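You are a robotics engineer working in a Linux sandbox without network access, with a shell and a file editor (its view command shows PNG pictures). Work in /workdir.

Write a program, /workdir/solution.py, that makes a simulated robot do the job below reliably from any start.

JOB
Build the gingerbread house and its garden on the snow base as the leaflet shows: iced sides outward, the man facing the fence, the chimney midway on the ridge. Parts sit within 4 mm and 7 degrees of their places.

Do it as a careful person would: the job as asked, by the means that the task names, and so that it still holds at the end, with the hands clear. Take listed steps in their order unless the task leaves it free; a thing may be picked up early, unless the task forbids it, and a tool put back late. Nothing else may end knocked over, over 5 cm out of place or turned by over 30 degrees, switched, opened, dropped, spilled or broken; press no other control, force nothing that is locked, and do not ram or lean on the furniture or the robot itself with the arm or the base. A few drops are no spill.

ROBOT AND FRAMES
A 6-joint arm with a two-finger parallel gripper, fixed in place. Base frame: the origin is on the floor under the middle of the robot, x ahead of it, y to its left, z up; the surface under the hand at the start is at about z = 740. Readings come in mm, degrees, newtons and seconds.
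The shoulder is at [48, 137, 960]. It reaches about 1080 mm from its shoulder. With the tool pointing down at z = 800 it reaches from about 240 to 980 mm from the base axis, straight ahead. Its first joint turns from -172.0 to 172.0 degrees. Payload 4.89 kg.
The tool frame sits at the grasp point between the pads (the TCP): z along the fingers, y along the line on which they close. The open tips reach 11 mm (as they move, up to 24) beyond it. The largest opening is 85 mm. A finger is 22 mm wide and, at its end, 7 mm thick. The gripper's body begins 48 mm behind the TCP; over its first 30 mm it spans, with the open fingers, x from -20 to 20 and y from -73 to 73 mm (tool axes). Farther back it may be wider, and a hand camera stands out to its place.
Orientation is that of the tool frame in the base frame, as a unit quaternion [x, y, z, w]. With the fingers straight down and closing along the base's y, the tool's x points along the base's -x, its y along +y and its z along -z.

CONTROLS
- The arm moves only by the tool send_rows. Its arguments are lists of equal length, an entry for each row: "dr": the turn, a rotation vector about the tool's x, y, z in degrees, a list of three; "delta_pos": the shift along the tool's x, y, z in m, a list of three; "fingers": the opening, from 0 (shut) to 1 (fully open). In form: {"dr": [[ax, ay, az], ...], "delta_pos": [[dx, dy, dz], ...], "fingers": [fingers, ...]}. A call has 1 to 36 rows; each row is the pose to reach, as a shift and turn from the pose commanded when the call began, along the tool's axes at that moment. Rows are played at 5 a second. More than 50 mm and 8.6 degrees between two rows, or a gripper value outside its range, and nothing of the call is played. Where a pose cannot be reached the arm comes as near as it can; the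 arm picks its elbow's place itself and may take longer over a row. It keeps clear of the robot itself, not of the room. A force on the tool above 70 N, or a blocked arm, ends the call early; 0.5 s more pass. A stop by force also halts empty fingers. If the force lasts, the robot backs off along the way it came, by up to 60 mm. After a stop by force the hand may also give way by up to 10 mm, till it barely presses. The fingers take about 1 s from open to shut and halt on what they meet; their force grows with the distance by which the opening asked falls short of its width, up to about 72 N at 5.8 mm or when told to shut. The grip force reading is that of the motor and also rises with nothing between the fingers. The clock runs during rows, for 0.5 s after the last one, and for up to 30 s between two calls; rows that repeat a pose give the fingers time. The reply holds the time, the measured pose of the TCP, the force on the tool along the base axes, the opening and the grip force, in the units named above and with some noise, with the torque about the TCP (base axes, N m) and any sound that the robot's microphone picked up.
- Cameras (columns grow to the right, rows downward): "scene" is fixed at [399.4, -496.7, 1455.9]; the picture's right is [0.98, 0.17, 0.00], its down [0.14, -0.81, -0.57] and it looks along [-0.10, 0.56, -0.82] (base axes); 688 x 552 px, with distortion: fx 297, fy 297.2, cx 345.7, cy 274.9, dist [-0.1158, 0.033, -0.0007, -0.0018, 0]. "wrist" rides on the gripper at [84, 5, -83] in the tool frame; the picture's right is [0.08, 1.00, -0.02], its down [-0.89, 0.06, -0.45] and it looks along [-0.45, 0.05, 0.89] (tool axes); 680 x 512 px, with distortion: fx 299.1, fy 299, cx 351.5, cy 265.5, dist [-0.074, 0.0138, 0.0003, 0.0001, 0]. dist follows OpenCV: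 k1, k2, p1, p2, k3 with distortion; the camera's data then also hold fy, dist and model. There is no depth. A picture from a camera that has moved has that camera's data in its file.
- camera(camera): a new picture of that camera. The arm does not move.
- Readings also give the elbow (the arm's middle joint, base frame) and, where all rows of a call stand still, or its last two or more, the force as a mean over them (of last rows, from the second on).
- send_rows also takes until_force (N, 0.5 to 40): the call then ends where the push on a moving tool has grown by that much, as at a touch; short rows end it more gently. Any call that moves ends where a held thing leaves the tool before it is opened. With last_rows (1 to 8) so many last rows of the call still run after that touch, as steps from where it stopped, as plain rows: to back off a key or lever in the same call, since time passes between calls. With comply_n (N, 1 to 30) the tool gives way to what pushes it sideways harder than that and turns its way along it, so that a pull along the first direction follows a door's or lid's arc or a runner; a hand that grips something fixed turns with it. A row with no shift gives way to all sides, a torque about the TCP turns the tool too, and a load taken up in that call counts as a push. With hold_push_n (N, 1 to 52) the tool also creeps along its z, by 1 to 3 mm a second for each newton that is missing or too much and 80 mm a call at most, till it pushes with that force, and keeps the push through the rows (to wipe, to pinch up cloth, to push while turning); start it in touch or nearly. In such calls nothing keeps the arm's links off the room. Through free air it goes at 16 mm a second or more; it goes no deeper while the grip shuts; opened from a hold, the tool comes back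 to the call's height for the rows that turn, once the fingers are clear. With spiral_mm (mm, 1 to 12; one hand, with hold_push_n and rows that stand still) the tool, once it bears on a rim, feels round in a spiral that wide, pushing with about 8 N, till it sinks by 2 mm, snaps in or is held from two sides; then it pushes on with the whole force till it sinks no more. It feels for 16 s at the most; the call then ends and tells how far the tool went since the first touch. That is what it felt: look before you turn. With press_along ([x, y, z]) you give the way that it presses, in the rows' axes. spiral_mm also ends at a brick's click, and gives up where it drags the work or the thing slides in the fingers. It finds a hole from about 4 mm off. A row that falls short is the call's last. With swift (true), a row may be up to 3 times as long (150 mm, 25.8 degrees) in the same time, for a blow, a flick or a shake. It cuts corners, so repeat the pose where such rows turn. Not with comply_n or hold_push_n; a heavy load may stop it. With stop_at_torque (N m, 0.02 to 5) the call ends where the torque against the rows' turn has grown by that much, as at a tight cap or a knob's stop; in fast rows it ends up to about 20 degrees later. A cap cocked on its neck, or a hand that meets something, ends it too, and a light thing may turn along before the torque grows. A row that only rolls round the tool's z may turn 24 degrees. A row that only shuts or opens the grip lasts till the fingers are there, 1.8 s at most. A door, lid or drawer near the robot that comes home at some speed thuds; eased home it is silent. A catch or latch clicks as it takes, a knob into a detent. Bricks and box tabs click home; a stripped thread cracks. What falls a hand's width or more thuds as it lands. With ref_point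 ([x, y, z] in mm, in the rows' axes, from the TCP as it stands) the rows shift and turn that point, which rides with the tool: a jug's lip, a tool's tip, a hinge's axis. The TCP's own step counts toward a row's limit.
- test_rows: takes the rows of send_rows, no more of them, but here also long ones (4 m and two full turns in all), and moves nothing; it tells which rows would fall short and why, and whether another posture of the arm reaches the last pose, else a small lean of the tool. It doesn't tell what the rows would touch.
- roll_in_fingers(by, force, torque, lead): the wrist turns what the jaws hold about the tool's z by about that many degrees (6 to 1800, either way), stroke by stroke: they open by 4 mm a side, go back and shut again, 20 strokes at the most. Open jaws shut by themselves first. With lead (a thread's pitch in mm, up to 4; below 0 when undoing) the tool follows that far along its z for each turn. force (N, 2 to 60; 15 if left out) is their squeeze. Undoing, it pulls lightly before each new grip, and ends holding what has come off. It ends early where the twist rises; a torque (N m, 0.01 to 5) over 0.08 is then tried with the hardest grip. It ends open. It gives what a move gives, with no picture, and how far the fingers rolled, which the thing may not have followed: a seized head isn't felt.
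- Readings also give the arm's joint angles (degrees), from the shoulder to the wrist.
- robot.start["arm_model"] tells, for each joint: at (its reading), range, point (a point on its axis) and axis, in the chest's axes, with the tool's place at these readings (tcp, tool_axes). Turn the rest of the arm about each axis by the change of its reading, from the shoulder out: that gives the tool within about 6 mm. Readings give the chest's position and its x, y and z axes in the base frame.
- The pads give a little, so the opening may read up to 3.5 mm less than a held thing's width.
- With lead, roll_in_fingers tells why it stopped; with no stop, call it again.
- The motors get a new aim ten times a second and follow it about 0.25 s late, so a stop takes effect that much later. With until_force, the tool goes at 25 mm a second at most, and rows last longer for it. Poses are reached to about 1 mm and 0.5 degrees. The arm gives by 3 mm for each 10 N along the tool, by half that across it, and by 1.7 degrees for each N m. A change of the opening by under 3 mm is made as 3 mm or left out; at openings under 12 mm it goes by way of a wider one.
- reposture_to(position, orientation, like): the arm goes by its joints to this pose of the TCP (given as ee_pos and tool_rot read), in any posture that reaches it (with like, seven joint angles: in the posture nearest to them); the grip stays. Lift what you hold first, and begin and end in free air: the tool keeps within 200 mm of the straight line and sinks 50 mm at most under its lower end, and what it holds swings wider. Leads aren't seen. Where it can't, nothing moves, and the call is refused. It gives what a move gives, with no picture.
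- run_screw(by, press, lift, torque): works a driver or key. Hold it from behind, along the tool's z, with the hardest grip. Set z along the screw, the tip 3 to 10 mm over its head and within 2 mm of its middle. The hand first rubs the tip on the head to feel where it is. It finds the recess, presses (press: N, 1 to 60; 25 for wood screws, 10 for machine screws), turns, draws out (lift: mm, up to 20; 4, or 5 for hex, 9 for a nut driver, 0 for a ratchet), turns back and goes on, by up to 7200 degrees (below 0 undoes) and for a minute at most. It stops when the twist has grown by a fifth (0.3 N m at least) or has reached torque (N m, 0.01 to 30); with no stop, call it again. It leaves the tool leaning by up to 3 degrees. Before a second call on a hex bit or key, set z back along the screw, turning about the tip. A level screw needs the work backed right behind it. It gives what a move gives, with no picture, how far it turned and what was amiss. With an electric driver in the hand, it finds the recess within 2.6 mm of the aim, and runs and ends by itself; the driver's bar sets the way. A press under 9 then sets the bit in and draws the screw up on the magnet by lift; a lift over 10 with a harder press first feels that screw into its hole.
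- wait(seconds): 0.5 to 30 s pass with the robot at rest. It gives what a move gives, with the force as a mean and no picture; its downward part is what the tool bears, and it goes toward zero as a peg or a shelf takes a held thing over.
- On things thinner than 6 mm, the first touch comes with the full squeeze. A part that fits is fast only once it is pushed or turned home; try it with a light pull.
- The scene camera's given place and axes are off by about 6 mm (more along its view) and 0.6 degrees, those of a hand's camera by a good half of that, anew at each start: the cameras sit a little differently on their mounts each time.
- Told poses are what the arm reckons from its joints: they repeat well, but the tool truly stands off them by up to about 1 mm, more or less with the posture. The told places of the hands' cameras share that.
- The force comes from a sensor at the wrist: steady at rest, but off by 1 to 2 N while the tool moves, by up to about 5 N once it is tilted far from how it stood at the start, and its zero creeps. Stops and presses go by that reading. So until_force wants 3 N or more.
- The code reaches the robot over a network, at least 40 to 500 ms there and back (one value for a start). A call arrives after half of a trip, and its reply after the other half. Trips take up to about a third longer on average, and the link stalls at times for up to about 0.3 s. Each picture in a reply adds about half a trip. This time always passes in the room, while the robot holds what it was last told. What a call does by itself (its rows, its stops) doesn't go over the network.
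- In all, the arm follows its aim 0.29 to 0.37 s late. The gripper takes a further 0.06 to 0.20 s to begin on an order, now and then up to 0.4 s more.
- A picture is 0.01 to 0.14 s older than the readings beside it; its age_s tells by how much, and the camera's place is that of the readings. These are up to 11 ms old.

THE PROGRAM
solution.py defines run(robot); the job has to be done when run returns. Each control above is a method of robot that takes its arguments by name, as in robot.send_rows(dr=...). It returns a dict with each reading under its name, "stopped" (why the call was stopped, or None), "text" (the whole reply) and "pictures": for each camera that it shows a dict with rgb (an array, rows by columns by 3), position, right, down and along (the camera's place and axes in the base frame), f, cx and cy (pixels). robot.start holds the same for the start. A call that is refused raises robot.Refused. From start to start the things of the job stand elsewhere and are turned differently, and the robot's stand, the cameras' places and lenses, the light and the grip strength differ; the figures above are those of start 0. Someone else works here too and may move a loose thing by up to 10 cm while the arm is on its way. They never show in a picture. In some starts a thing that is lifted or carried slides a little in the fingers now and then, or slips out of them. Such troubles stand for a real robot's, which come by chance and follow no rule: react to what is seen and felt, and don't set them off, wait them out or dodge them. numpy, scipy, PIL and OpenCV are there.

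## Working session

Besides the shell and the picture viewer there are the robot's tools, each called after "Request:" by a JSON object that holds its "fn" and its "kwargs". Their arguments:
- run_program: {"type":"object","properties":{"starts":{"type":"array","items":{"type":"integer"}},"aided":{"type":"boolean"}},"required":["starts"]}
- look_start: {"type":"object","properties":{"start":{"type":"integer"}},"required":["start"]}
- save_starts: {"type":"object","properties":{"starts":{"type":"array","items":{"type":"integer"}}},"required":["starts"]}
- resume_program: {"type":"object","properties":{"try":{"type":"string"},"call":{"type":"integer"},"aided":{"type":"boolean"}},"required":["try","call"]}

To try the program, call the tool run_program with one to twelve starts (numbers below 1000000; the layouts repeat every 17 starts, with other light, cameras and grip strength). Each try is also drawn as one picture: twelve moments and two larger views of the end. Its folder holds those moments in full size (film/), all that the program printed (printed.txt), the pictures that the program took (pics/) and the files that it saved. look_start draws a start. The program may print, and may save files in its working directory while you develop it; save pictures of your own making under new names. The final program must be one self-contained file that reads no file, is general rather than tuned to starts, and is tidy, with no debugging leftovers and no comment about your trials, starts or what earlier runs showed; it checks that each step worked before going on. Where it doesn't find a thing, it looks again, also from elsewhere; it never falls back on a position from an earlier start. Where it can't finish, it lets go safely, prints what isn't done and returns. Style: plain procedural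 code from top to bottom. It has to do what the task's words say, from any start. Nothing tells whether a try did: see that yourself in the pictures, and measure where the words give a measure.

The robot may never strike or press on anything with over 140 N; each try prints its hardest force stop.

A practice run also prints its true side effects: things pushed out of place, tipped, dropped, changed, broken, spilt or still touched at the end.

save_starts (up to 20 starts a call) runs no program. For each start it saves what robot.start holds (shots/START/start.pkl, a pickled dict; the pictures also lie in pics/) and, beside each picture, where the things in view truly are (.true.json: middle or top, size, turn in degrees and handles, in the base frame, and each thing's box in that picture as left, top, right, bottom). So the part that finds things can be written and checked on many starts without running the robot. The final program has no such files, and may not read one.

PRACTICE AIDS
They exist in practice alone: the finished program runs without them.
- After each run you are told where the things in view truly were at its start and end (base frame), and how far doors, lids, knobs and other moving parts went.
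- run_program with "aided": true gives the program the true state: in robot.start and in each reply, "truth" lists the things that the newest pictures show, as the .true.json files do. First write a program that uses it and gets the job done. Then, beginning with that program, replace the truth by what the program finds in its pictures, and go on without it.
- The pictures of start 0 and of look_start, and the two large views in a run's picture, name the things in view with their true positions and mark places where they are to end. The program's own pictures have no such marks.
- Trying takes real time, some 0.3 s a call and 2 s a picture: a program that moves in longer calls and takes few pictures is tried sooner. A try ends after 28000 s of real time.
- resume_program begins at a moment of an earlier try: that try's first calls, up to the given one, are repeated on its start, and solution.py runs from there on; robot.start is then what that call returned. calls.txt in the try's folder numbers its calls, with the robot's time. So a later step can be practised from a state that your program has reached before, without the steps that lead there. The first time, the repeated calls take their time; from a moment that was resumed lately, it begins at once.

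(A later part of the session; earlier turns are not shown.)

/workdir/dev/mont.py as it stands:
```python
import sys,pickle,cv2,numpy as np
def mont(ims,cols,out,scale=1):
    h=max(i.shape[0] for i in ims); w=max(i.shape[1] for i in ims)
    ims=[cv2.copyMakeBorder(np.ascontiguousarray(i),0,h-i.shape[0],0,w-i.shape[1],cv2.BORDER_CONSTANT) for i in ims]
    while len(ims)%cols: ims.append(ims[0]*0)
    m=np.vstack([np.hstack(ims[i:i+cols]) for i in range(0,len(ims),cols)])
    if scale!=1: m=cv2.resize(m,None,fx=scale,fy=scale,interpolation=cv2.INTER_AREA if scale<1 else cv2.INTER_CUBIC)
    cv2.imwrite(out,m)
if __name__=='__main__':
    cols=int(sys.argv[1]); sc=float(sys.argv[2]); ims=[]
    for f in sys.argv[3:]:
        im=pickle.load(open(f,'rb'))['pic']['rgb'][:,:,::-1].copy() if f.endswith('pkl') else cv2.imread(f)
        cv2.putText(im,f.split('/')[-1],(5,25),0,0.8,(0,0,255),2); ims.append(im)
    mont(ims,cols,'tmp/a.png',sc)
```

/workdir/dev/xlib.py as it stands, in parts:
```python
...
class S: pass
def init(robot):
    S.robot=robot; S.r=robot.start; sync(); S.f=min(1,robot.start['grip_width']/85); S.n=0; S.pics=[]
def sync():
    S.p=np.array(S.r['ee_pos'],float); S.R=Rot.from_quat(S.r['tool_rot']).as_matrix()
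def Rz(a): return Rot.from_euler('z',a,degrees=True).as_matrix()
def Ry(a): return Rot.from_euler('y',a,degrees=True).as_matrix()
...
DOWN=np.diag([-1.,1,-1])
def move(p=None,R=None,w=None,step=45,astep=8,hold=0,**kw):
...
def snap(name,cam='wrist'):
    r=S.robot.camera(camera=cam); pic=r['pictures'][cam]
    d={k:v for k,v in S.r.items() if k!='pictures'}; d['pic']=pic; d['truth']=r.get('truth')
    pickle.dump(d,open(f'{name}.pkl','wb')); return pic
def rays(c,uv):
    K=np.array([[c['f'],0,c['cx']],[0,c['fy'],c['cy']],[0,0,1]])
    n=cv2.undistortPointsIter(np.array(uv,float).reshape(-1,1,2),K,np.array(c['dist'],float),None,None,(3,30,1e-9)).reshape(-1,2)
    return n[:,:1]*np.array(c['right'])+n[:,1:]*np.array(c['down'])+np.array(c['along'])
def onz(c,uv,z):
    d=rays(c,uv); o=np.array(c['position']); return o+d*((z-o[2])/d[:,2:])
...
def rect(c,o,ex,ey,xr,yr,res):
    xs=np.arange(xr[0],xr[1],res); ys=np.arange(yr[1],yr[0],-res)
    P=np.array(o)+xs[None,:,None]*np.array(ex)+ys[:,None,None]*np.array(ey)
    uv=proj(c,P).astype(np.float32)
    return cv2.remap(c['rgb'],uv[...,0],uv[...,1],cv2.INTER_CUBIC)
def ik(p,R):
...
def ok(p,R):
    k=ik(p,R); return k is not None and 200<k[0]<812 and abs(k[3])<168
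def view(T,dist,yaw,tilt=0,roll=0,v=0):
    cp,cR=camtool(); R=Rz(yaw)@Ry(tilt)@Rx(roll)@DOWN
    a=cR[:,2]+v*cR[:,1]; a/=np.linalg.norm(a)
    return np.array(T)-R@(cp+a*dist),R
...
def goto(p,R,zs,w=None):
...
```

View /workdir/tmp/a.png

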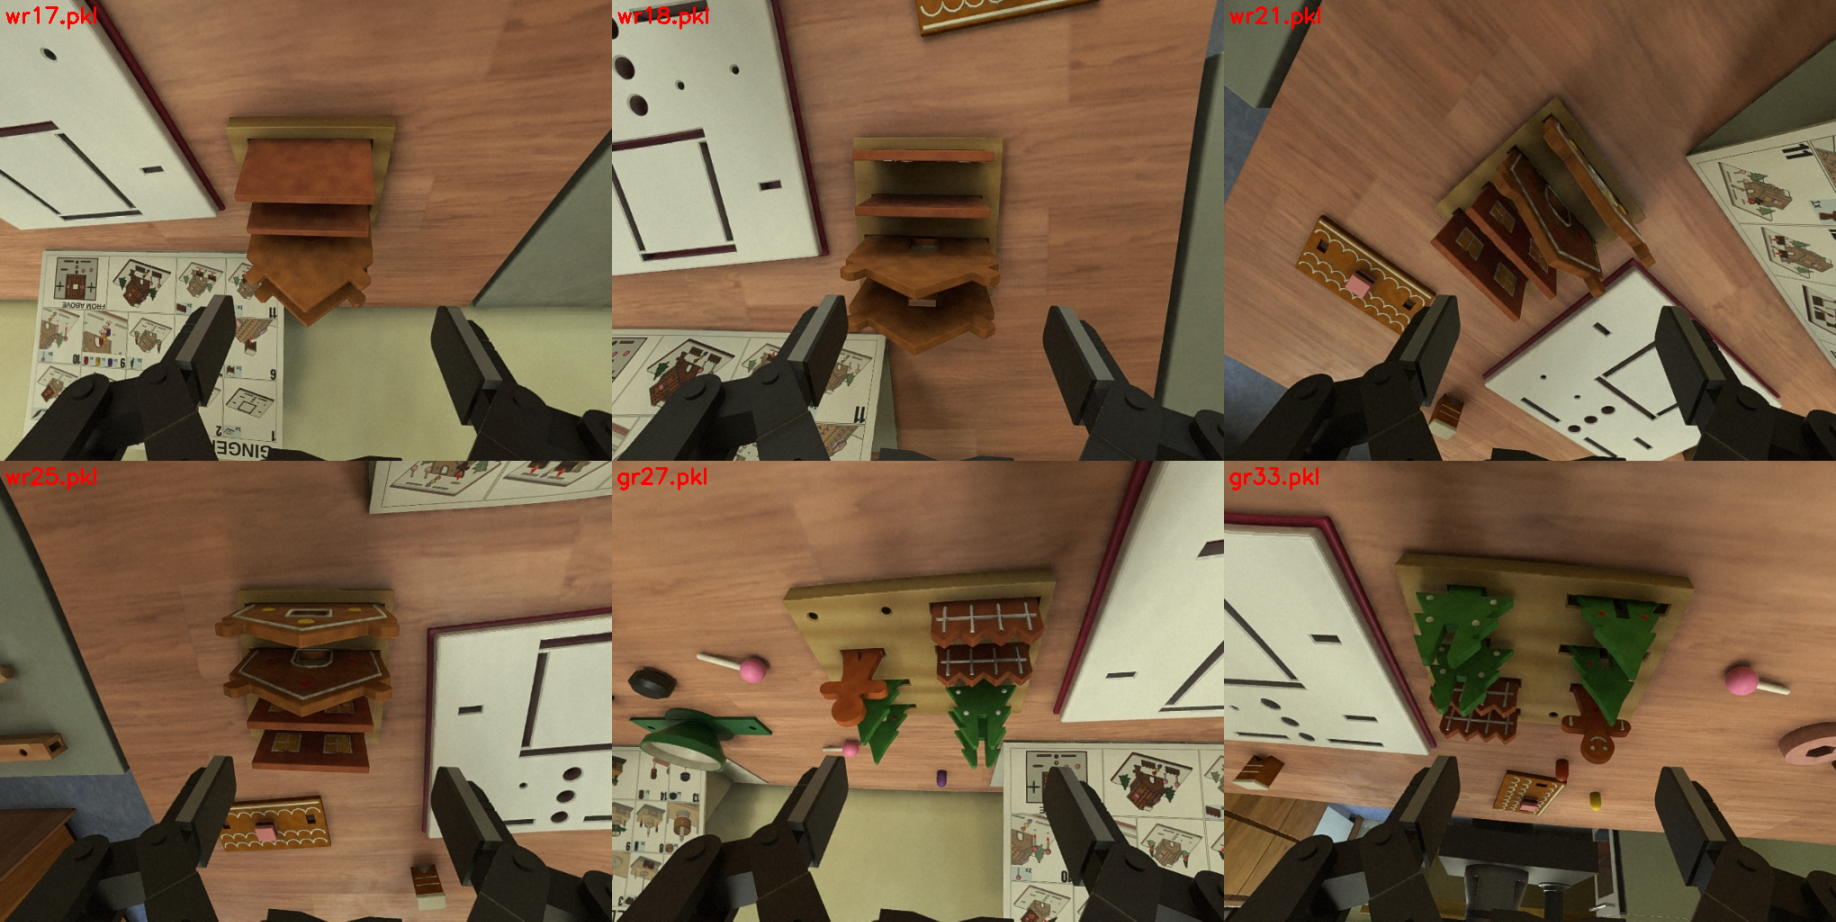

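```bash
cd /workdir && cat > dev/m1.py <<'EOF'
import sys; sys.path.insert(0,'dev')
from xlib import *
from mont import mont
C=pickle.load(open('runs/005_start11/cal.pkl','rb'))
s=1.191; R=Rz(-81)
med=np.percentile([c['rgb'].max(2) for c in C.values()],80,axis=0)
mask=cv2.erode((med>70).astype(np.uint8),np.ones((9,9)))
names=[k for k in C if k.startswith('base')]
def stack(z,res=0.5):
    A=[]
    for k in names:
        a=rect(C[k],[629,275,z],R[:,0]*s,R[:,1]*s,(-135,135),(-118,118),res).astype(np.float32)
        m=rect(dict(C[k],rgb=mask*255),[629,275,z],R[:,0]*s,R[:,1]*s,(-135,135),(-118,118),res)
        a[m<250]=np.nan; A.append(a)
    return np.array(A)
import warnings; warnings.simplefilter('ignore')
for z in np.arange(752,758,0.5):
    A=stack(z,1)[...,1]; print(z,np.nanmean(np.nanvar(A[:,15:-15,15:-15],axis=0)))
z=float(sys.argv[1])
A=np.nan_to_num(np.nanmedian(stack(z,0.2),axis=0)).astype(np.uint8)
np.save('tmp/basetop.npy',A)
cv2.imwrite('tmp/a.png',A[:,:,::-1])
g=A[...,1]; n,l,st,ce=cv2.connectedComponentsWithStats((g<125).astype(np.uint8))
for i in range(0,n):
    if st[i,4]<50: continue
    (cx,cy),(w,h),a=cv2.minAreaRect(np.argwhere(l==i)[:,::-1].astype(np.float32))
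    print(i,np.round([cx*.2-135,118-cy*.2,w*.2,h*.2,a],2), np.round([st[i,0]*.2-135,(st[i,0]+st[i,2])*.2-135,118-(st[i,1]+st[i,3])*.2,118-st[i,1]*.2],1))
EOF
python3 dev/m1.py 755
```

```text
752.0 505.711
752.5 472.39166
753.0 446.81412
753.5 430.2619
754.0 427.6987
754.5 439.36917
755.0 463.50485
755.5 496.52655
756.0 535.7237
756.5 579.43744
757.0 627.9949
757.5 678.25525
0 [6.5400e+00 7.1500e+00 2.5600e+02 2.2247e+02 1.7000e-01] [-121.6  135.  -104.6  118. ]
1 [-1.000e-01  1.000e-01  2.358e+02  2.698e+02  9.000e+01] [-135.  135. -118.  118.]
14 [-0.3  88.43 96.22  6.96  0.3 ] [-48.4  48.   84.6  92. ]
15 [-45.26  40.9    7.6   82.22   0.19] [-49.2 -41.2  -0.4  82. ]
16 [43.7  40.59  7.24 82.4   0.18] [40.  47.6 -0.8 81.8]
17 [-94.   41.1   6.2  18.4  90. ] [-103.2  -84.6   37.8   44.2]
18 [92.5 40.7 18.2  6.2 -0. ] [ 83.4 101.8  37.4  43.8]
19 [-0.89 -6.7  96.6   7.51  0.19] [-49.2  47.6 -10.8  -3. ]
20 [ -0.96 -33.66  15.41  15.6   21.8 ] [ -8.6   7.  -41.6 -25.6]
21 [-40.7 -42.2   6.    6.2  90. ] [-43.8 -37.4 -45.4 -39.2]
22 [ 74.8 -45.9   7.4  28.8  90. ] [ 60.4  89.4 -49.8 -42.2]
23 [-87.4 -45.5   6.4   5.8   0. ] [-90.6 -84.  -48.6 -42.6]
24 [ -1.1 -59.7  15.4  15.4  90. ] [ -8.8   6.8 -67.6 -52. ]
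25 [ -1.14 -85.51  15.59  15.57  39.81] [ -8.8   6.8 -93.8 -77.8]
26 [-51.3  -88.96  56.62   7.49   0.21] [-79.6 -22.8 -93.  -85.2]
27 [ 48.9 -89.1   7.8  57.   90. ] [ 20.4  77.6 -93.2 -85.2]
```

View /workdir/tmp/a.png

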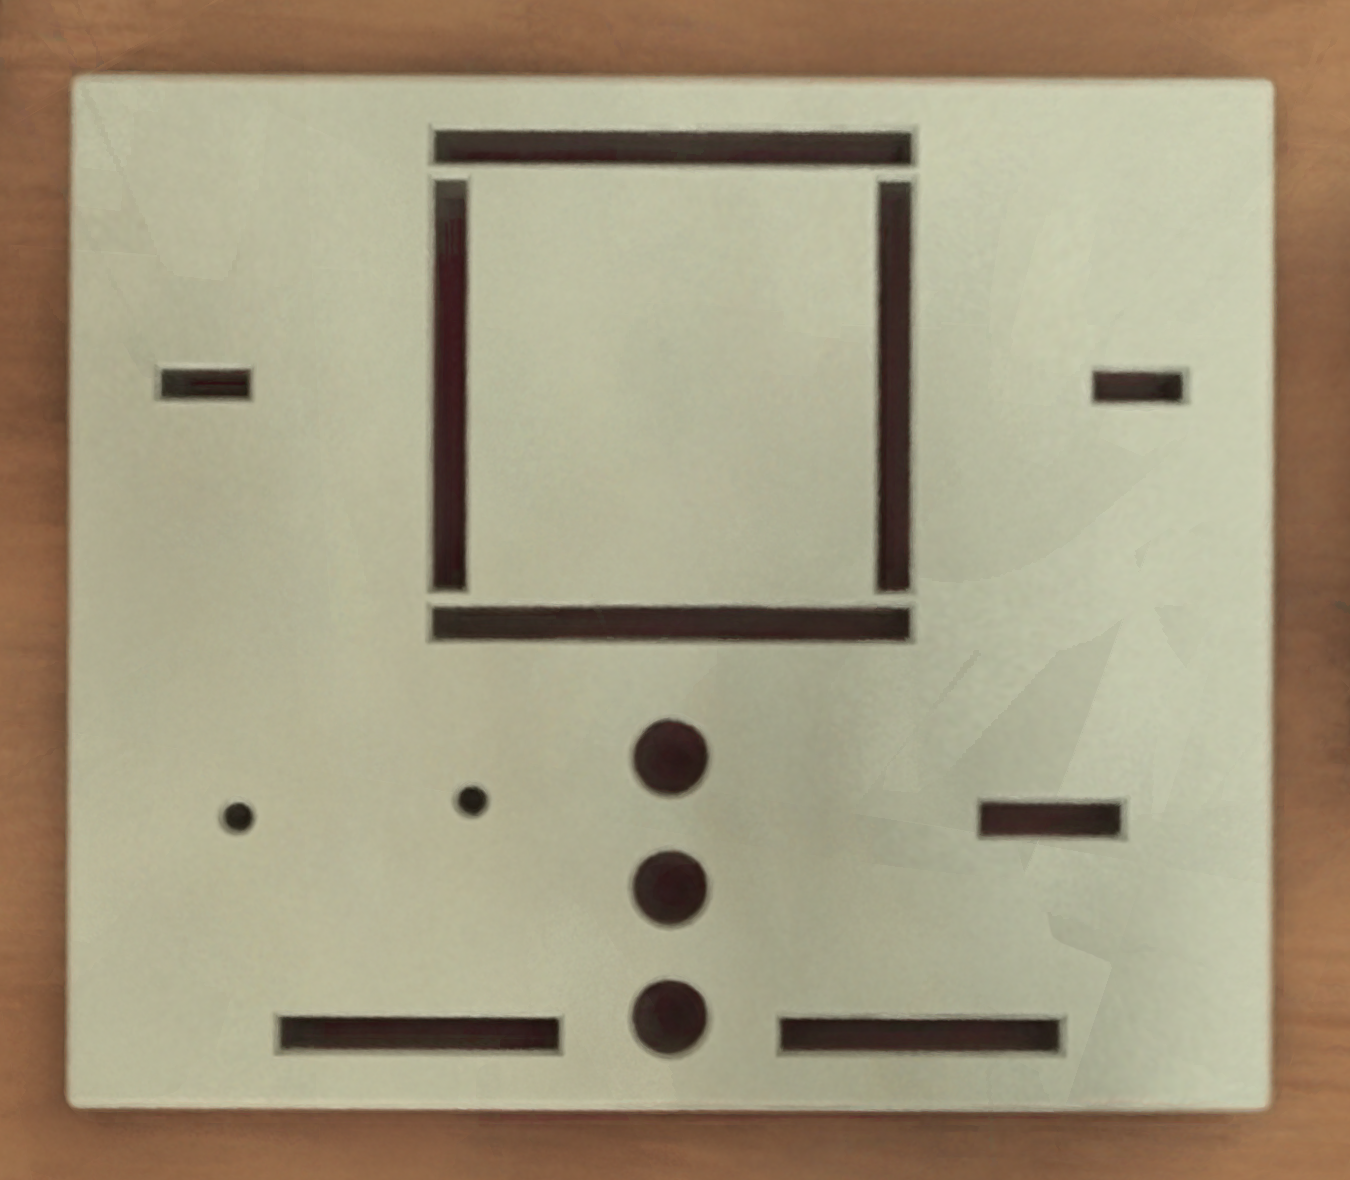

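```bash
cd /workdir && python3 dev/m1.py 753.8 | tail -15; cat > dev/m2.py <<'EOF'
import sys; sys.path.insert(0,'dev')
from xlib import *
from mont import mont
C=pickle.load(open('runs/005_start11/cal.pkl','rb'))
s=1.191
def grid(im,xr,yr,res,step=10):
    im=np.ascontiguousarray(im[:,:,::-1])
    for x in range(int(np.ceil(xr[0]/step))*step,int(xr[1]),step):
        for y in range(int(np.ceil(yr[0]/step))*step,int(yr[1]),step):
            cv2.circle(im,(int(round((x-xr[0])/res)),int(round((yr[1]-y)/res))),2 if x==0 or y%50==0 else 1,(255,255,0),-1)
    return im
def face(k,c,yaw,xr,yr,res=0.2,t=3.03,z=736+3.45*s):
    R=Rz(yaw); o=np.array([*c,z]); n=R[:,1]; n=n*np.sign(n@(C[k]['position']-o))
    im=rect(C[k],o+n*t*s,R[:,0]*s,[0,0,s],xr,yr,res)
    im=(255*(im/255)**0.6).astype(np.uint8)
    return grid(im,xr,yr,res)
if __name__=='__main__':
    a=[face(k,c,91,(-55,55),(-5,110),0.22) for k,c in (('wr17',(709,542)),('wr21',(709,542)),('wr16',(748,543)))]
    b=[face(k,c,96,(-35,35),(-5,75),0.15) for k,c in (('gr27',(634,53)),('gr27',(683,-36)),('gr33',(751,65)),('gr33',(761,-27)),('gr27',(712,61)))]
    c=C['base12']['rgb'][:,:,::-1]
    b.append(cv2.resize(c[130:300,260:430],None,fx=3,fy=3,interpolation=cv2.INTER_CUBIC))
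    mont(a+b,3,'tmp/a.png')
EOF
python3 dev/m2.py
```

```text
1 [-1.000e-01  1.000e-01  2.358e+02  2.698e+02  9.000e+01] [-135.  135. -118.  118.]
11 [-0.4  88.96 96.42  6.81  0.21] [-48.6  48.   85.2  92.4]
14 [-45.3   41.2    7.28  82.44   0.36] [-49.2 -41.6  -0.2  82.4]
15 [44.01 40.99  7.08 82.41  0.22] [40.4 47.8 -0.4 82.2]
16 [-94.6  41.5   5.8  18.8  90. ] [-104.   -85.    38.4   44.4]
17 [93.1 40.9  5.8 18.2 90. ] [ 84.  102.4  37.8  43.8]
18 [-0.8  -6.58 96.41  7.04  0.12] [-49.   47.6 -10.4  -3. ]
19 [ -0.9 -33.5  15.4  15.4  90. ] [ -8.6   7.  -41.4 -25.8]
20 [-40.7 -42.1   6.2   6.2  90. ] [-43.8 -37.4 -45.4 -39. ]
21 [ 75.4 -45.8   7.2  28.8  90. ] [ 61.   90.  -49.6 -42.2]
22 [-87.76 -45.52   6.08   6.26  26.57] [-91.  -84.4 -48.8 -42.4]
23 [ -0.9 -59.7  15.4  15.4   0. ] [ -8.6   7.  -67.6 -52. ]
24 [ -1.   -85.7   15.41  15.41  45.  ] [ -8.8   6.8 -94.  -78. ]
25 [-51.4  -89.07  56.45   7.46   0.41] [-79.6 -23.  -93.2 -85.4]
26 [ 49.09 -89.1    7.79  57.04  89.58] [ 20.6  77.8 -93.4 -85.4]
```

View /workdir/tmp/a.png

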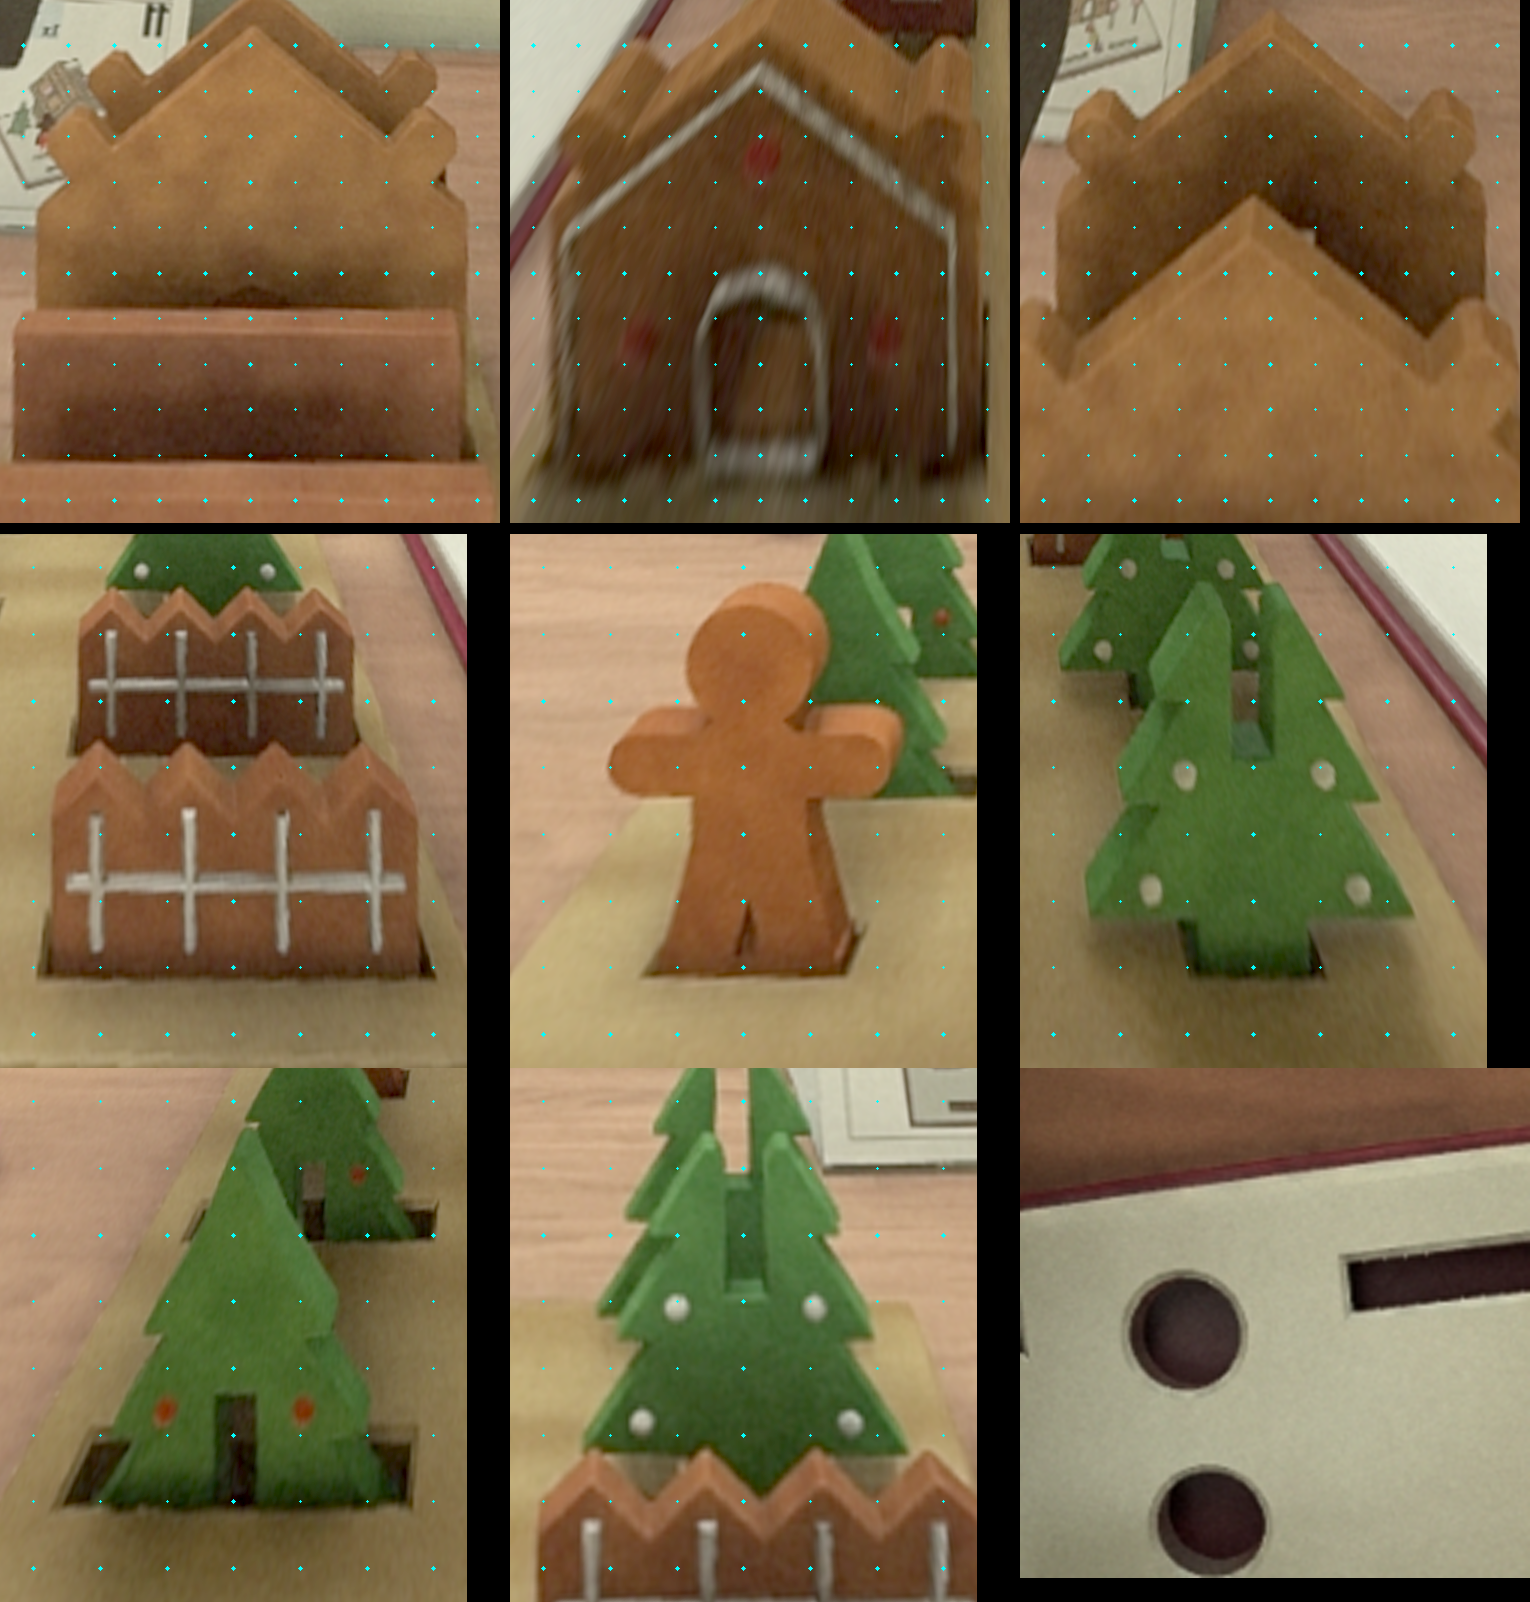

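```bash
cd /workdir
python3 -c "
import sys; sys.path.insert(0,'dev')
from xlib import *
C=pickle.load(open('runs/005_start11/cal.pkl','rb'))
print(onz(C['wr25'],[(431/.9,(901-461)/.9)],736+41))
print(onz(C['gr33'],[((1562-1224)/.9,(770-461)/.9),((1595-1224)/.9,(801-461)/.9)],736+12))
print(onz(C['gr27'],[((941-612)/.9,(778-461)/.9)],736+12))
"
```

```text
[[395.13847043 384.93693058 777.        ]]
[[ 526.04097209  -47.03187373  748.        ]
 [ 438.90934903 -118.18757916  748.        ]]
[[973.49892845  36.34290494 748.        ]]
```

```bash
cd /workdir && cat > dev/x3.py <<'EOF'
def run(robot):
    init(robot)
    k=0
    def V(name,T,dist,yaw,tilt=0,roll=0,zs=800):
        nonlocal k
        p,R=view(T,dist,yaw,tilt,roll,-0.25)
        if not ok(p,R) or not ok([p[0],p[1],max(p[2],zs)],R): print('skip',name,yaw,tilt); return
        r=goto(p,R,zs,w=85)
        snap(f'{name}{k:02d}'); k+=1
    for yaw,tilt,d in ((0,35,130),(0,-30,150),(60,-30,150),(120,-30,150),(-60,-30,150),(-110,-30,150)):
        V('ch',[395,385,760],d,yaw,tilt,zs=840)
    for yaw,tilt,d in ((0,35,150),(100,35,130),(10,-10,170),(100,-15,170),(-80,-5,170)):
        V('rf',[474,597,748],d,yaw,tilt,zs=860)
    for yaw,tilt,d in ((0,35,100),(0,-25,130),(90,-25,130)):
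        V('gd',[526,-47,748],d,yaw,tilt,zs=860)
    for yaw,tilt,d in ((0,30,120),(80,-20,140),(80,30,110)):
        V('pp',[711,-171,744],d,yaw,tilt,zs=880)
    goto(np.array([480,110,790.]),DOWN,880)
    def show(r): print(r['t'],r['ee_pos'],r['wrist_force'],r['ft_torque'],r['grip_width'],r['finger_force'],r['stopped'],[(a,r[a]) for a in r if a not in robot.start and not a.startswith('joints allow')])
    for w in (85,60,40,20,8,0):
        move([480,110,775],w=w,hold=4)
        show(S.r)
        show(move([480,110,740],step=2,until_force=5))
        show(robot.wait(seconds=0.5))
        r=robot.send_rows(dr=[[0,0,0]],delta_pos=[[0,0,-0.01]],fingers=[w/85]); show(r); S.r=r; sync()
    c=robot.start['pictures']['scene']
    T=np.array(c['position'])+np.array(c['along'])*330+np.array(c['down'])*60
    az=np.degrees(np.arctan2(c['along'][1],c['along'][0]))
    print(T,az)
    for name,R in (('front',Rz(az+180)@Ry(-45)@DOWN),('side',Rz(az+180)@Ry(-45)@Rz(-90)@DOWN)):
        p=T+R[:,2]*70
        print(ik(p,R))
        if not ok(p,R): continue
        goto(p,R,900)
        for w in ((7,20,45,85) if name=='front' else (7,)):
            move(w=w,hold=6); snap(f'g{name}{w}x','scene')
EOF
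cat dev/xlib.py dev/x3.py > solution.py; python3 -c "
import pickle,numpy as np
c=pickle.load(open('shots/11/start.pkl','rb'))['pictures']['scene']; print({k:v for k,v in c.items() if k!='rgb'})"
```

```text
{'position': array([ 403.4,  647.8, 1454.4]), 'right': array([-0.5297, -0.8482,  0.    ]), 'down': array([-0.6214,  0.3881, -0.6806]), 'along': array([ 0.5773, -0.3605, -0.7326]), 'f': 320.6, 'cx': 351.6, 'cy': 277.1, 'fy': 321.2, 'dist': array([-0.0763,  0.0014,  0.002 , -0.0007,  0.    ]), 'model': 'radial', 'age_s': 0.113}
```

Request:
{"fn": "run_program", "kwargs": {"starts": [11], "aided": true}}

```text
start 11: the program ran to its end; ended at 160 s after 108 calls; force stops 2, the hardest at 88 N; side effects: none; picture: runs/006_start11/film.png
truly, at the start (base frame, mm): snow base middle [629.0, 275.0, 746.0], turned -81.0 degrees; window gable middle [748.0, 543.0, 801.0], turned 91.0 degrees; door gable middle [709.0, 542.0, 801.0], turned 91.0 degrees; side wall middle [670.0, 541.0, 777.0], turned 91.0 degrees; roof panel middle [474.0, 597.0, 748.0], turned 101.0 degrees; lower tree half middle [751.0, 65.0, 778.0], turned 96.0 degrees; upper tree half middle [761.0, -27.0, 777.0], turned -84.0 degrees; biscuit fence middle [673.0, 57.0, 763.0], turned 96.0 degrees; cake pop middle [889.0, -111.0, 744.0], turned -152.0 degrees; side wall middle [631.0, 541.0, 777.0], turned 91.0 degrees; roof panel middle [407.0, -17.0, 748.0], turned -5.0 degrees; lower tree half middle [712.0, 61.0, 778.0], turned 96.0 degrees; upper tree half middle [722.0, -32.0, 777.0], turned -84.0 degrees; biscuit fence middle [634.0, 53.0, 763.0], turned 96.0 degrees; cake pop middle [711.0, -171.0, 744.0], turned 170.0 degrees; gingerbread man middle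 [683.0, -36.0, 779.0], turned 96.0 degrees
truly, at the end (base frame, mm): snow base middle [629.0, 275.0, 746.0], turned -81.0 degrees; window gable middle [748.0, 543.0, 801.0], turned 91.0 degrees; door gable middle [709.0, 542.0, 801.0], turned 91.0 degrees; side wall middle [670.0, 541.0, 777.0], turned 91.0 degrees; roof panel middle [383.0, 601.0, 748.0], turned 101.0 degrees; lower tree half middle [760.0, 66.0, 778.0], turned 97.0 degrees; upper tree half middle [769.0, -26.0, 777.0], turned -83.0 degrees; biscuit fence middle [679.0, 56.0, 763.0], turned 97.0 degrees; cake pop middle [889.0, -111.0, 744.0], turned -152.0 degrees; side wall middle [631.0, 541.0, 777.0], turned 91.0 degrees; roof panel middle [407.0, -17.0, 748.0], turned -5.0 degrees; lower tree half middle [721.0, 62.0, 778.0], turned 97.0 degrees; upper tree half middle [730.0, -32.0, 777.0], turned -83.0 degrees; biscuit fence middle [640.0, 52.0, 763.0], turned 97.0 degrees; cake pop middle [711.0, -171.0, 744.0], turned 170.0 degrees; gingerbread man middle [695.0, -36.0, 779.0], turned 97.0 degrees
st at 88 N')]
121.8 [480.4, 110.5, 770.7] [-0.1, 0.5, -0.3] [-0.07, -0.05, -0.02] 20.3 0.1 None [('stops so far', '2, the hardest at 88 N')]
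123.6 [479.9, 109.8, 774.9] [0.3, -0.4, -0.5] [0.05, 0.03, -0.01] 8.8 0.1 None [('mean force', [0.28, -0.24, -0.29]), ('stops so far', '2, the hardest at 88 N')]
STOP stopped in row 10: the force on the tool changed by as much as was asked; the commanded pose now lies on the row's line, as far along as the tool got
126.0 [480.4, 109.6, 760.7] [0.1, 0.4, 0.1] [-0.05, 0.0, 0.0] 8.8 0.0 stopped in row 10: the force on the tool changed by as much as was asked; the commanded pose now lies on the row's line, as far along as the tool got [('stops so far', '2, the hardest at 88 N'), ('stopped in row 10', "the force on the tool changed by as much as was asked; the commanded pose now lies on the row's line, as far along as the tool got")]
127.1 [480.4, 109.6, 760.7] [0.1, 0.2, -0.2] [-0.03, 0.0, -0.01] 8.8 0.1 None [('mean force', [0.04, 0.34, -0.07]), ('stops so far', '2, the hardest at 88 N')]
128.0 [479.3, 110.0, 770.8] [-0.3, 0.2, -0.7] [-0.04, -0.05, -0.01] 8.8 0.0 None [('stops so far', '2, the hardest at 88 N')]
129.7 [480.2, 109.5, 774.8] [0.5, 0.0, -0.5] [-0.01, 0.07, -0.01] 0.0 60.9 None [('mean force', [0.41, -0.01, -0.42]), ('stops so far', '2, the hardest at 88 N')]
STOP stopped in row 10: the force on the tool changed by as much as was asked; the commanded pose now lies on the row's line, as far along as the tool got
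132.3 [480.7, 109.6, 760.3] [-0.4, 0.3, 0.0] [-0.04, -0.07, 0.01] 0.0 61.0 stopped in row 10: the force on the tool changed by as much as was asked; the commanded pose now lies on the row's line, as far along as the tool got [('stops so far', '2, the hardest at 88 N'), ('stopped in row 10', "the force on the tool changed by as much as was asked; the commanded pose now lies on the row's line, as far along as the tool got")]
133.3 [480.7, 109.5, 760.3] [-0.4, 0.3, 0.1] [-0.04, -0.07, 0.01] 0.0 60.7 None [('mean force', [-0.41, 0.31, 0.1]), ('stops so far', '2, the hardest at 88 N')]
134.2 [479.7, 110.1, 770.2] [0.2, 0.5, 0.2] [-0.07, 0.03, -0.02] 0.0 60.7 None [('stops so far', '2, the hardest at 88 N')]
[ 556.625  552.121 1171.806] -31.983074895924055
(np.float64(769.8754228513199), np.float64(29.13333921015854), np.float64(51.746291516360735), np.float64(-127.95990536804912))
(np.float64(769.8754228513199), np.float64(29.13333921015854), np.float64(51.746291516360735), np.float64(-37.95990536804913))
```

```bash
cd /workdir && cut -c1-170 runs/006_start11/printed.txt | grep -v "^STOP stopped in row .*changed by" | head -24; ls runs/006_start11/*.pkl | xargs -n1 basename | tr '\n' ' '; python3 dev/mont.py 5 0.55 runs/006_start11/{ch,rf,gd,pp}*.pkl
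```

```text
OOR [449.51549993 665.61332713 752.3392346 ]
off [ 77.28450007 -45.31332713 102.3607654 ]
STOP stopped in row 4: the force on the tool passed its limit at 88 N (the readings are from after the stop); the commanded pose is now the measured one
off [ 2.15660186 -0.4830356  38.39766875]
off [-0.4517067  -0.15964272  6.32158306]
off [-0.01618062  0.07744232 -6.21017151]
STOP stopped in row 5: the force on the tool passed its limit at 70 N (the readings are from after the stop); the commanded pose is now the measured one
off [ 0.8525444   0.58636535 24.52564288]
96.6 [479.8, 110.0, 774.8] [-0.4, 0.1, 0.4] [-0.02, -0.06, 0.01] 85.1 0.1 None [('mean force', [-0.22, 0.19, 0.19]), ('stops so far', '2, the hardest at 88 N')]
100.4 [480.6, 109.6, 747.3] [0.3, 0.1, 0.9] [-0.04, 0.04, -0.01] 85.1 0.2 stopped in row 16: the force on the tool changed by as much as was asked; the commanded pose now
101.4 [480.6, 109.6, 747.4] [0.1, 0.2, 0.5] [-0.04, 0.0, 0.0] 85.1 0.0 None [('mean force', [0.15, 0.26, 0.57]), ('stops so far', '2, the hardest at 88 N')]
102.3 [480.5, 109.9, 756.9] [0.1, 0.2, 0.2] [-0.01, 0.0, 0.0] 85.1 0.1 None [('stops so far', '2, the hardest at 88 N')]
104.1 [479.6, 110.3, 775.2] [-0.3, -0.1, 0.7] [0.0, -0.05, -0.01] 60.5 0.0 None [('mean force', [-0.35, 0.01, 0.55]), ('stops so far', '2, the hardest at 88 N')]
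107.2 [480.1, 110.3, 755.3] [0.0, -0.8, 1.0] [0.07, 0.0, 0.01] 60.5 0.1 stopped in row 13: the force on the tool changed by as much as was asked; the commanded pose now l
108.2 [480.1, 110.4, 755.4] [0.1, -0.6, 0.5] [0.05, 0.0, 0.0] 60.5 0.0 None [('mean force', [0.14, -0.65, 0.66]), ('stops so far', '2, the hardest at 88 N')]
109.2 [479.6, 110.3, 764.7] [-0.2, 0.2, -0.5] [-0.02, -0.05, 0.0] 60.5 0.0 None [('stops so far', '2, the hardest at 88 N')]
110.9 [480.6, 109.9, 775.4] [0.1, 0.8, -0.4] [-0.11, 0.01, -0.01] 40.3 0.0 None [('mean force', [0.1, 0.68, -0.51]), ('stops so far', '2, the hardest at 88 N')]
113.7 [480.8, 109.3, 758.9] [0.7, -0.1, 0.6] [0.05, 0.05, 0.0] 40.3 0.1 stopped in row 11: the force on the tool changed by as much as was asked; the commanded pose now l
114.7 [480.7, 109.2, 758.9] [0.2, -0.1, 0.5] [0.01, 0.02, 0.0] 40.3 0.2 None [('mean force', [0.36, -0.11, 0.43]), ('stops so far', '2, the hardest at 88 N')]
115.6 [480.1, 109.2, 769.0] [-0.4, 0.4, -0.2] [-0.07, -0.07, -0.01] 40.3 0.0 None [('stops so far', '2, the hardest at 88 N')]
117.3 [480.3, 110.4, 774.7] [-0.5, 0.2, -0.4] [-0.03, -0.08, -0.01] 20.3 0.0 None [('mean force', [-0.38, 0.24, -0.27]), ('stops so far', '2, the hardest at 88 N')]
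119.9 [480.9, 110.4, 760.5] [0.3, 0.3, 0.0] [-0.05, 0.04, 0.01] 20.3 0.0 stopped in row 10: the force on the tool changed by as much as was asked; the commanded pose now 
120.9 [480.8, 110.5, 760.5] [0.5, 0.3, -0.2] [-0.04, 0.05, 0.01] 20.3 0.0 None [('mean force', [0.45, 0.32, -0.09]), ('stops so far', '2, the hardest at 88 N')]
121.8 [480.4, 110.5, 770.7] [-0.1, 0.5, -0.3] [-0.07, -0.05, -0.02] 20.3 0.1 None [('stops so far', '2, the hardest at 88 N')]
ch00.pkl ch01.pkl ch02.pkl ch03.pkl ch04.pkl ch05.pkl gd11.pkl gd12.pkl gd13.pkl gfront20x.pkl gfront45x.pkl gfront7x.pkl gfront85x.pkl gside7x.pkl pp14.pkl pp15.pkl pp16.pkl rf06.pkl rf07.pkl rf08.pkl rf09.pkl rf10.pkl 
```

View /workdir/tmp/a.png

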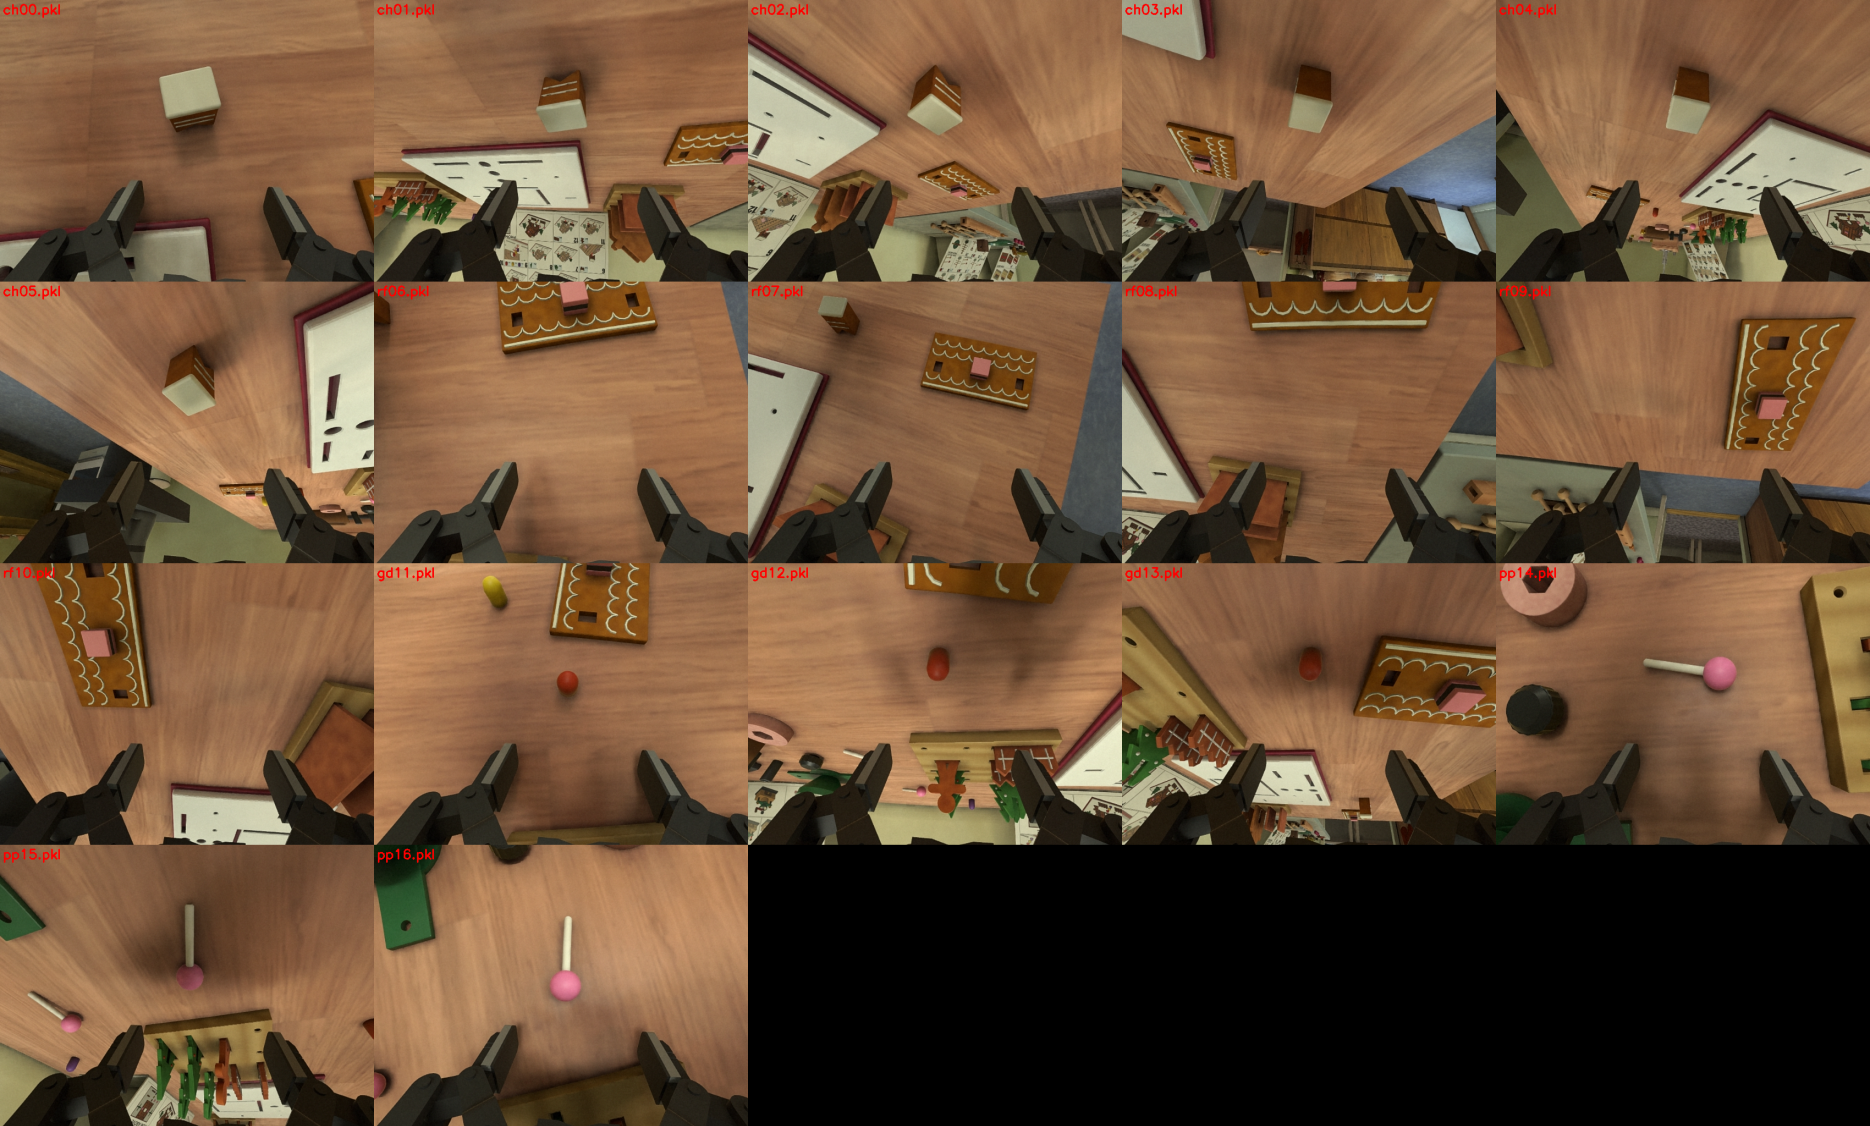

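```bash
cd /workdir && cat > dev/m3.py <<'EOF'
import sys,glob; sys.path.insert(0,'dev')
from xlib import *
from mont import mont
from m2 import grid
ims=[]
for n in ('gfront7x','gfront20x','gfront45x','gside7x'):
    d=pickle.load(open(f'runs/006_start11/{n}.pkl','rb')); R=Rot.from_quat(d['tool_rot']).as_matrix()
    ex=R[:,1] if 'front' in n else R[:,0]
    xr=(-90,90) if 'front' in n else (-90,140)
    im=rect(d['pic'],d['ee_pos'],ex,-R[:,2],xr,(-40,300),0.45)
    ims.append(grid((255*(im/255)**0.5).astype(np.uint8),xr,(-40,300),0.45))
cv2.imwrite('tmp/a.png',np.hstack(ims))
x0=np.array([-1.11,-1.4,-5.05,0.04,0.48,-0.19])
def load(n):
    c=pickle.load(open(f'runs/006_start11/{n}.pkl','rb'))['pic']; C=np.array([c[a] for a in ('right','down','along')]).T
    p=c['position']+C@x0[:3]; C=C@Rot.from_rotvec(x0[3:],degrees=True).as_matrix()
    return dict(c,position=p,right=C[:,0],down=C[:,1],along=C[:,2])
s=298/288
R=Rz(101); ims=[]
for n in ('rf07','rf09'):
    ims.append(grid(rect(load(n),[383,601,736+7*s],R[:,0]*s,R[:,1]*s,(-80,80),(-50,50),0.2),(-80,80),(-50,50),0.2))
def tri(obs):
    A=np.zeros((3,3)); b=np.zeros(3)
    for c,uv in obs:
        d=rays(c,[uv])[0]; d/=np.linalg.norm(d); M=np.eye(3)-np.outer(d,d); A+=M; b+=M@c['position']
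    return np.linalg.solve(A,b)
crop=lambda n,x,y,r=66: cv2.resize((255*(load(n)['rgb'][y-r:y+r,x-r:x+r,::-1]/255)**.7).astype(np.uint8)[::-1,::-1],(400,400),interpolation=cv2.INTER_CUBIC)
b=np.hstack([crop('ch01',342,180),crop('ch02',342,180),crop('ch03',342,180),crop('gd12',342,180,40)])
c=np.hstack([crop('rf09',503,228,50),crop('gd13',610,240,60),crop('rf10',180,145,50),crop('pp15',345,190,90)])
cv2.imwrite('tmp/b.png',np.vstack([np.hstack(ims),b,c]))
EOF
python3 dev/m3.py
```

```text
(no output)
```

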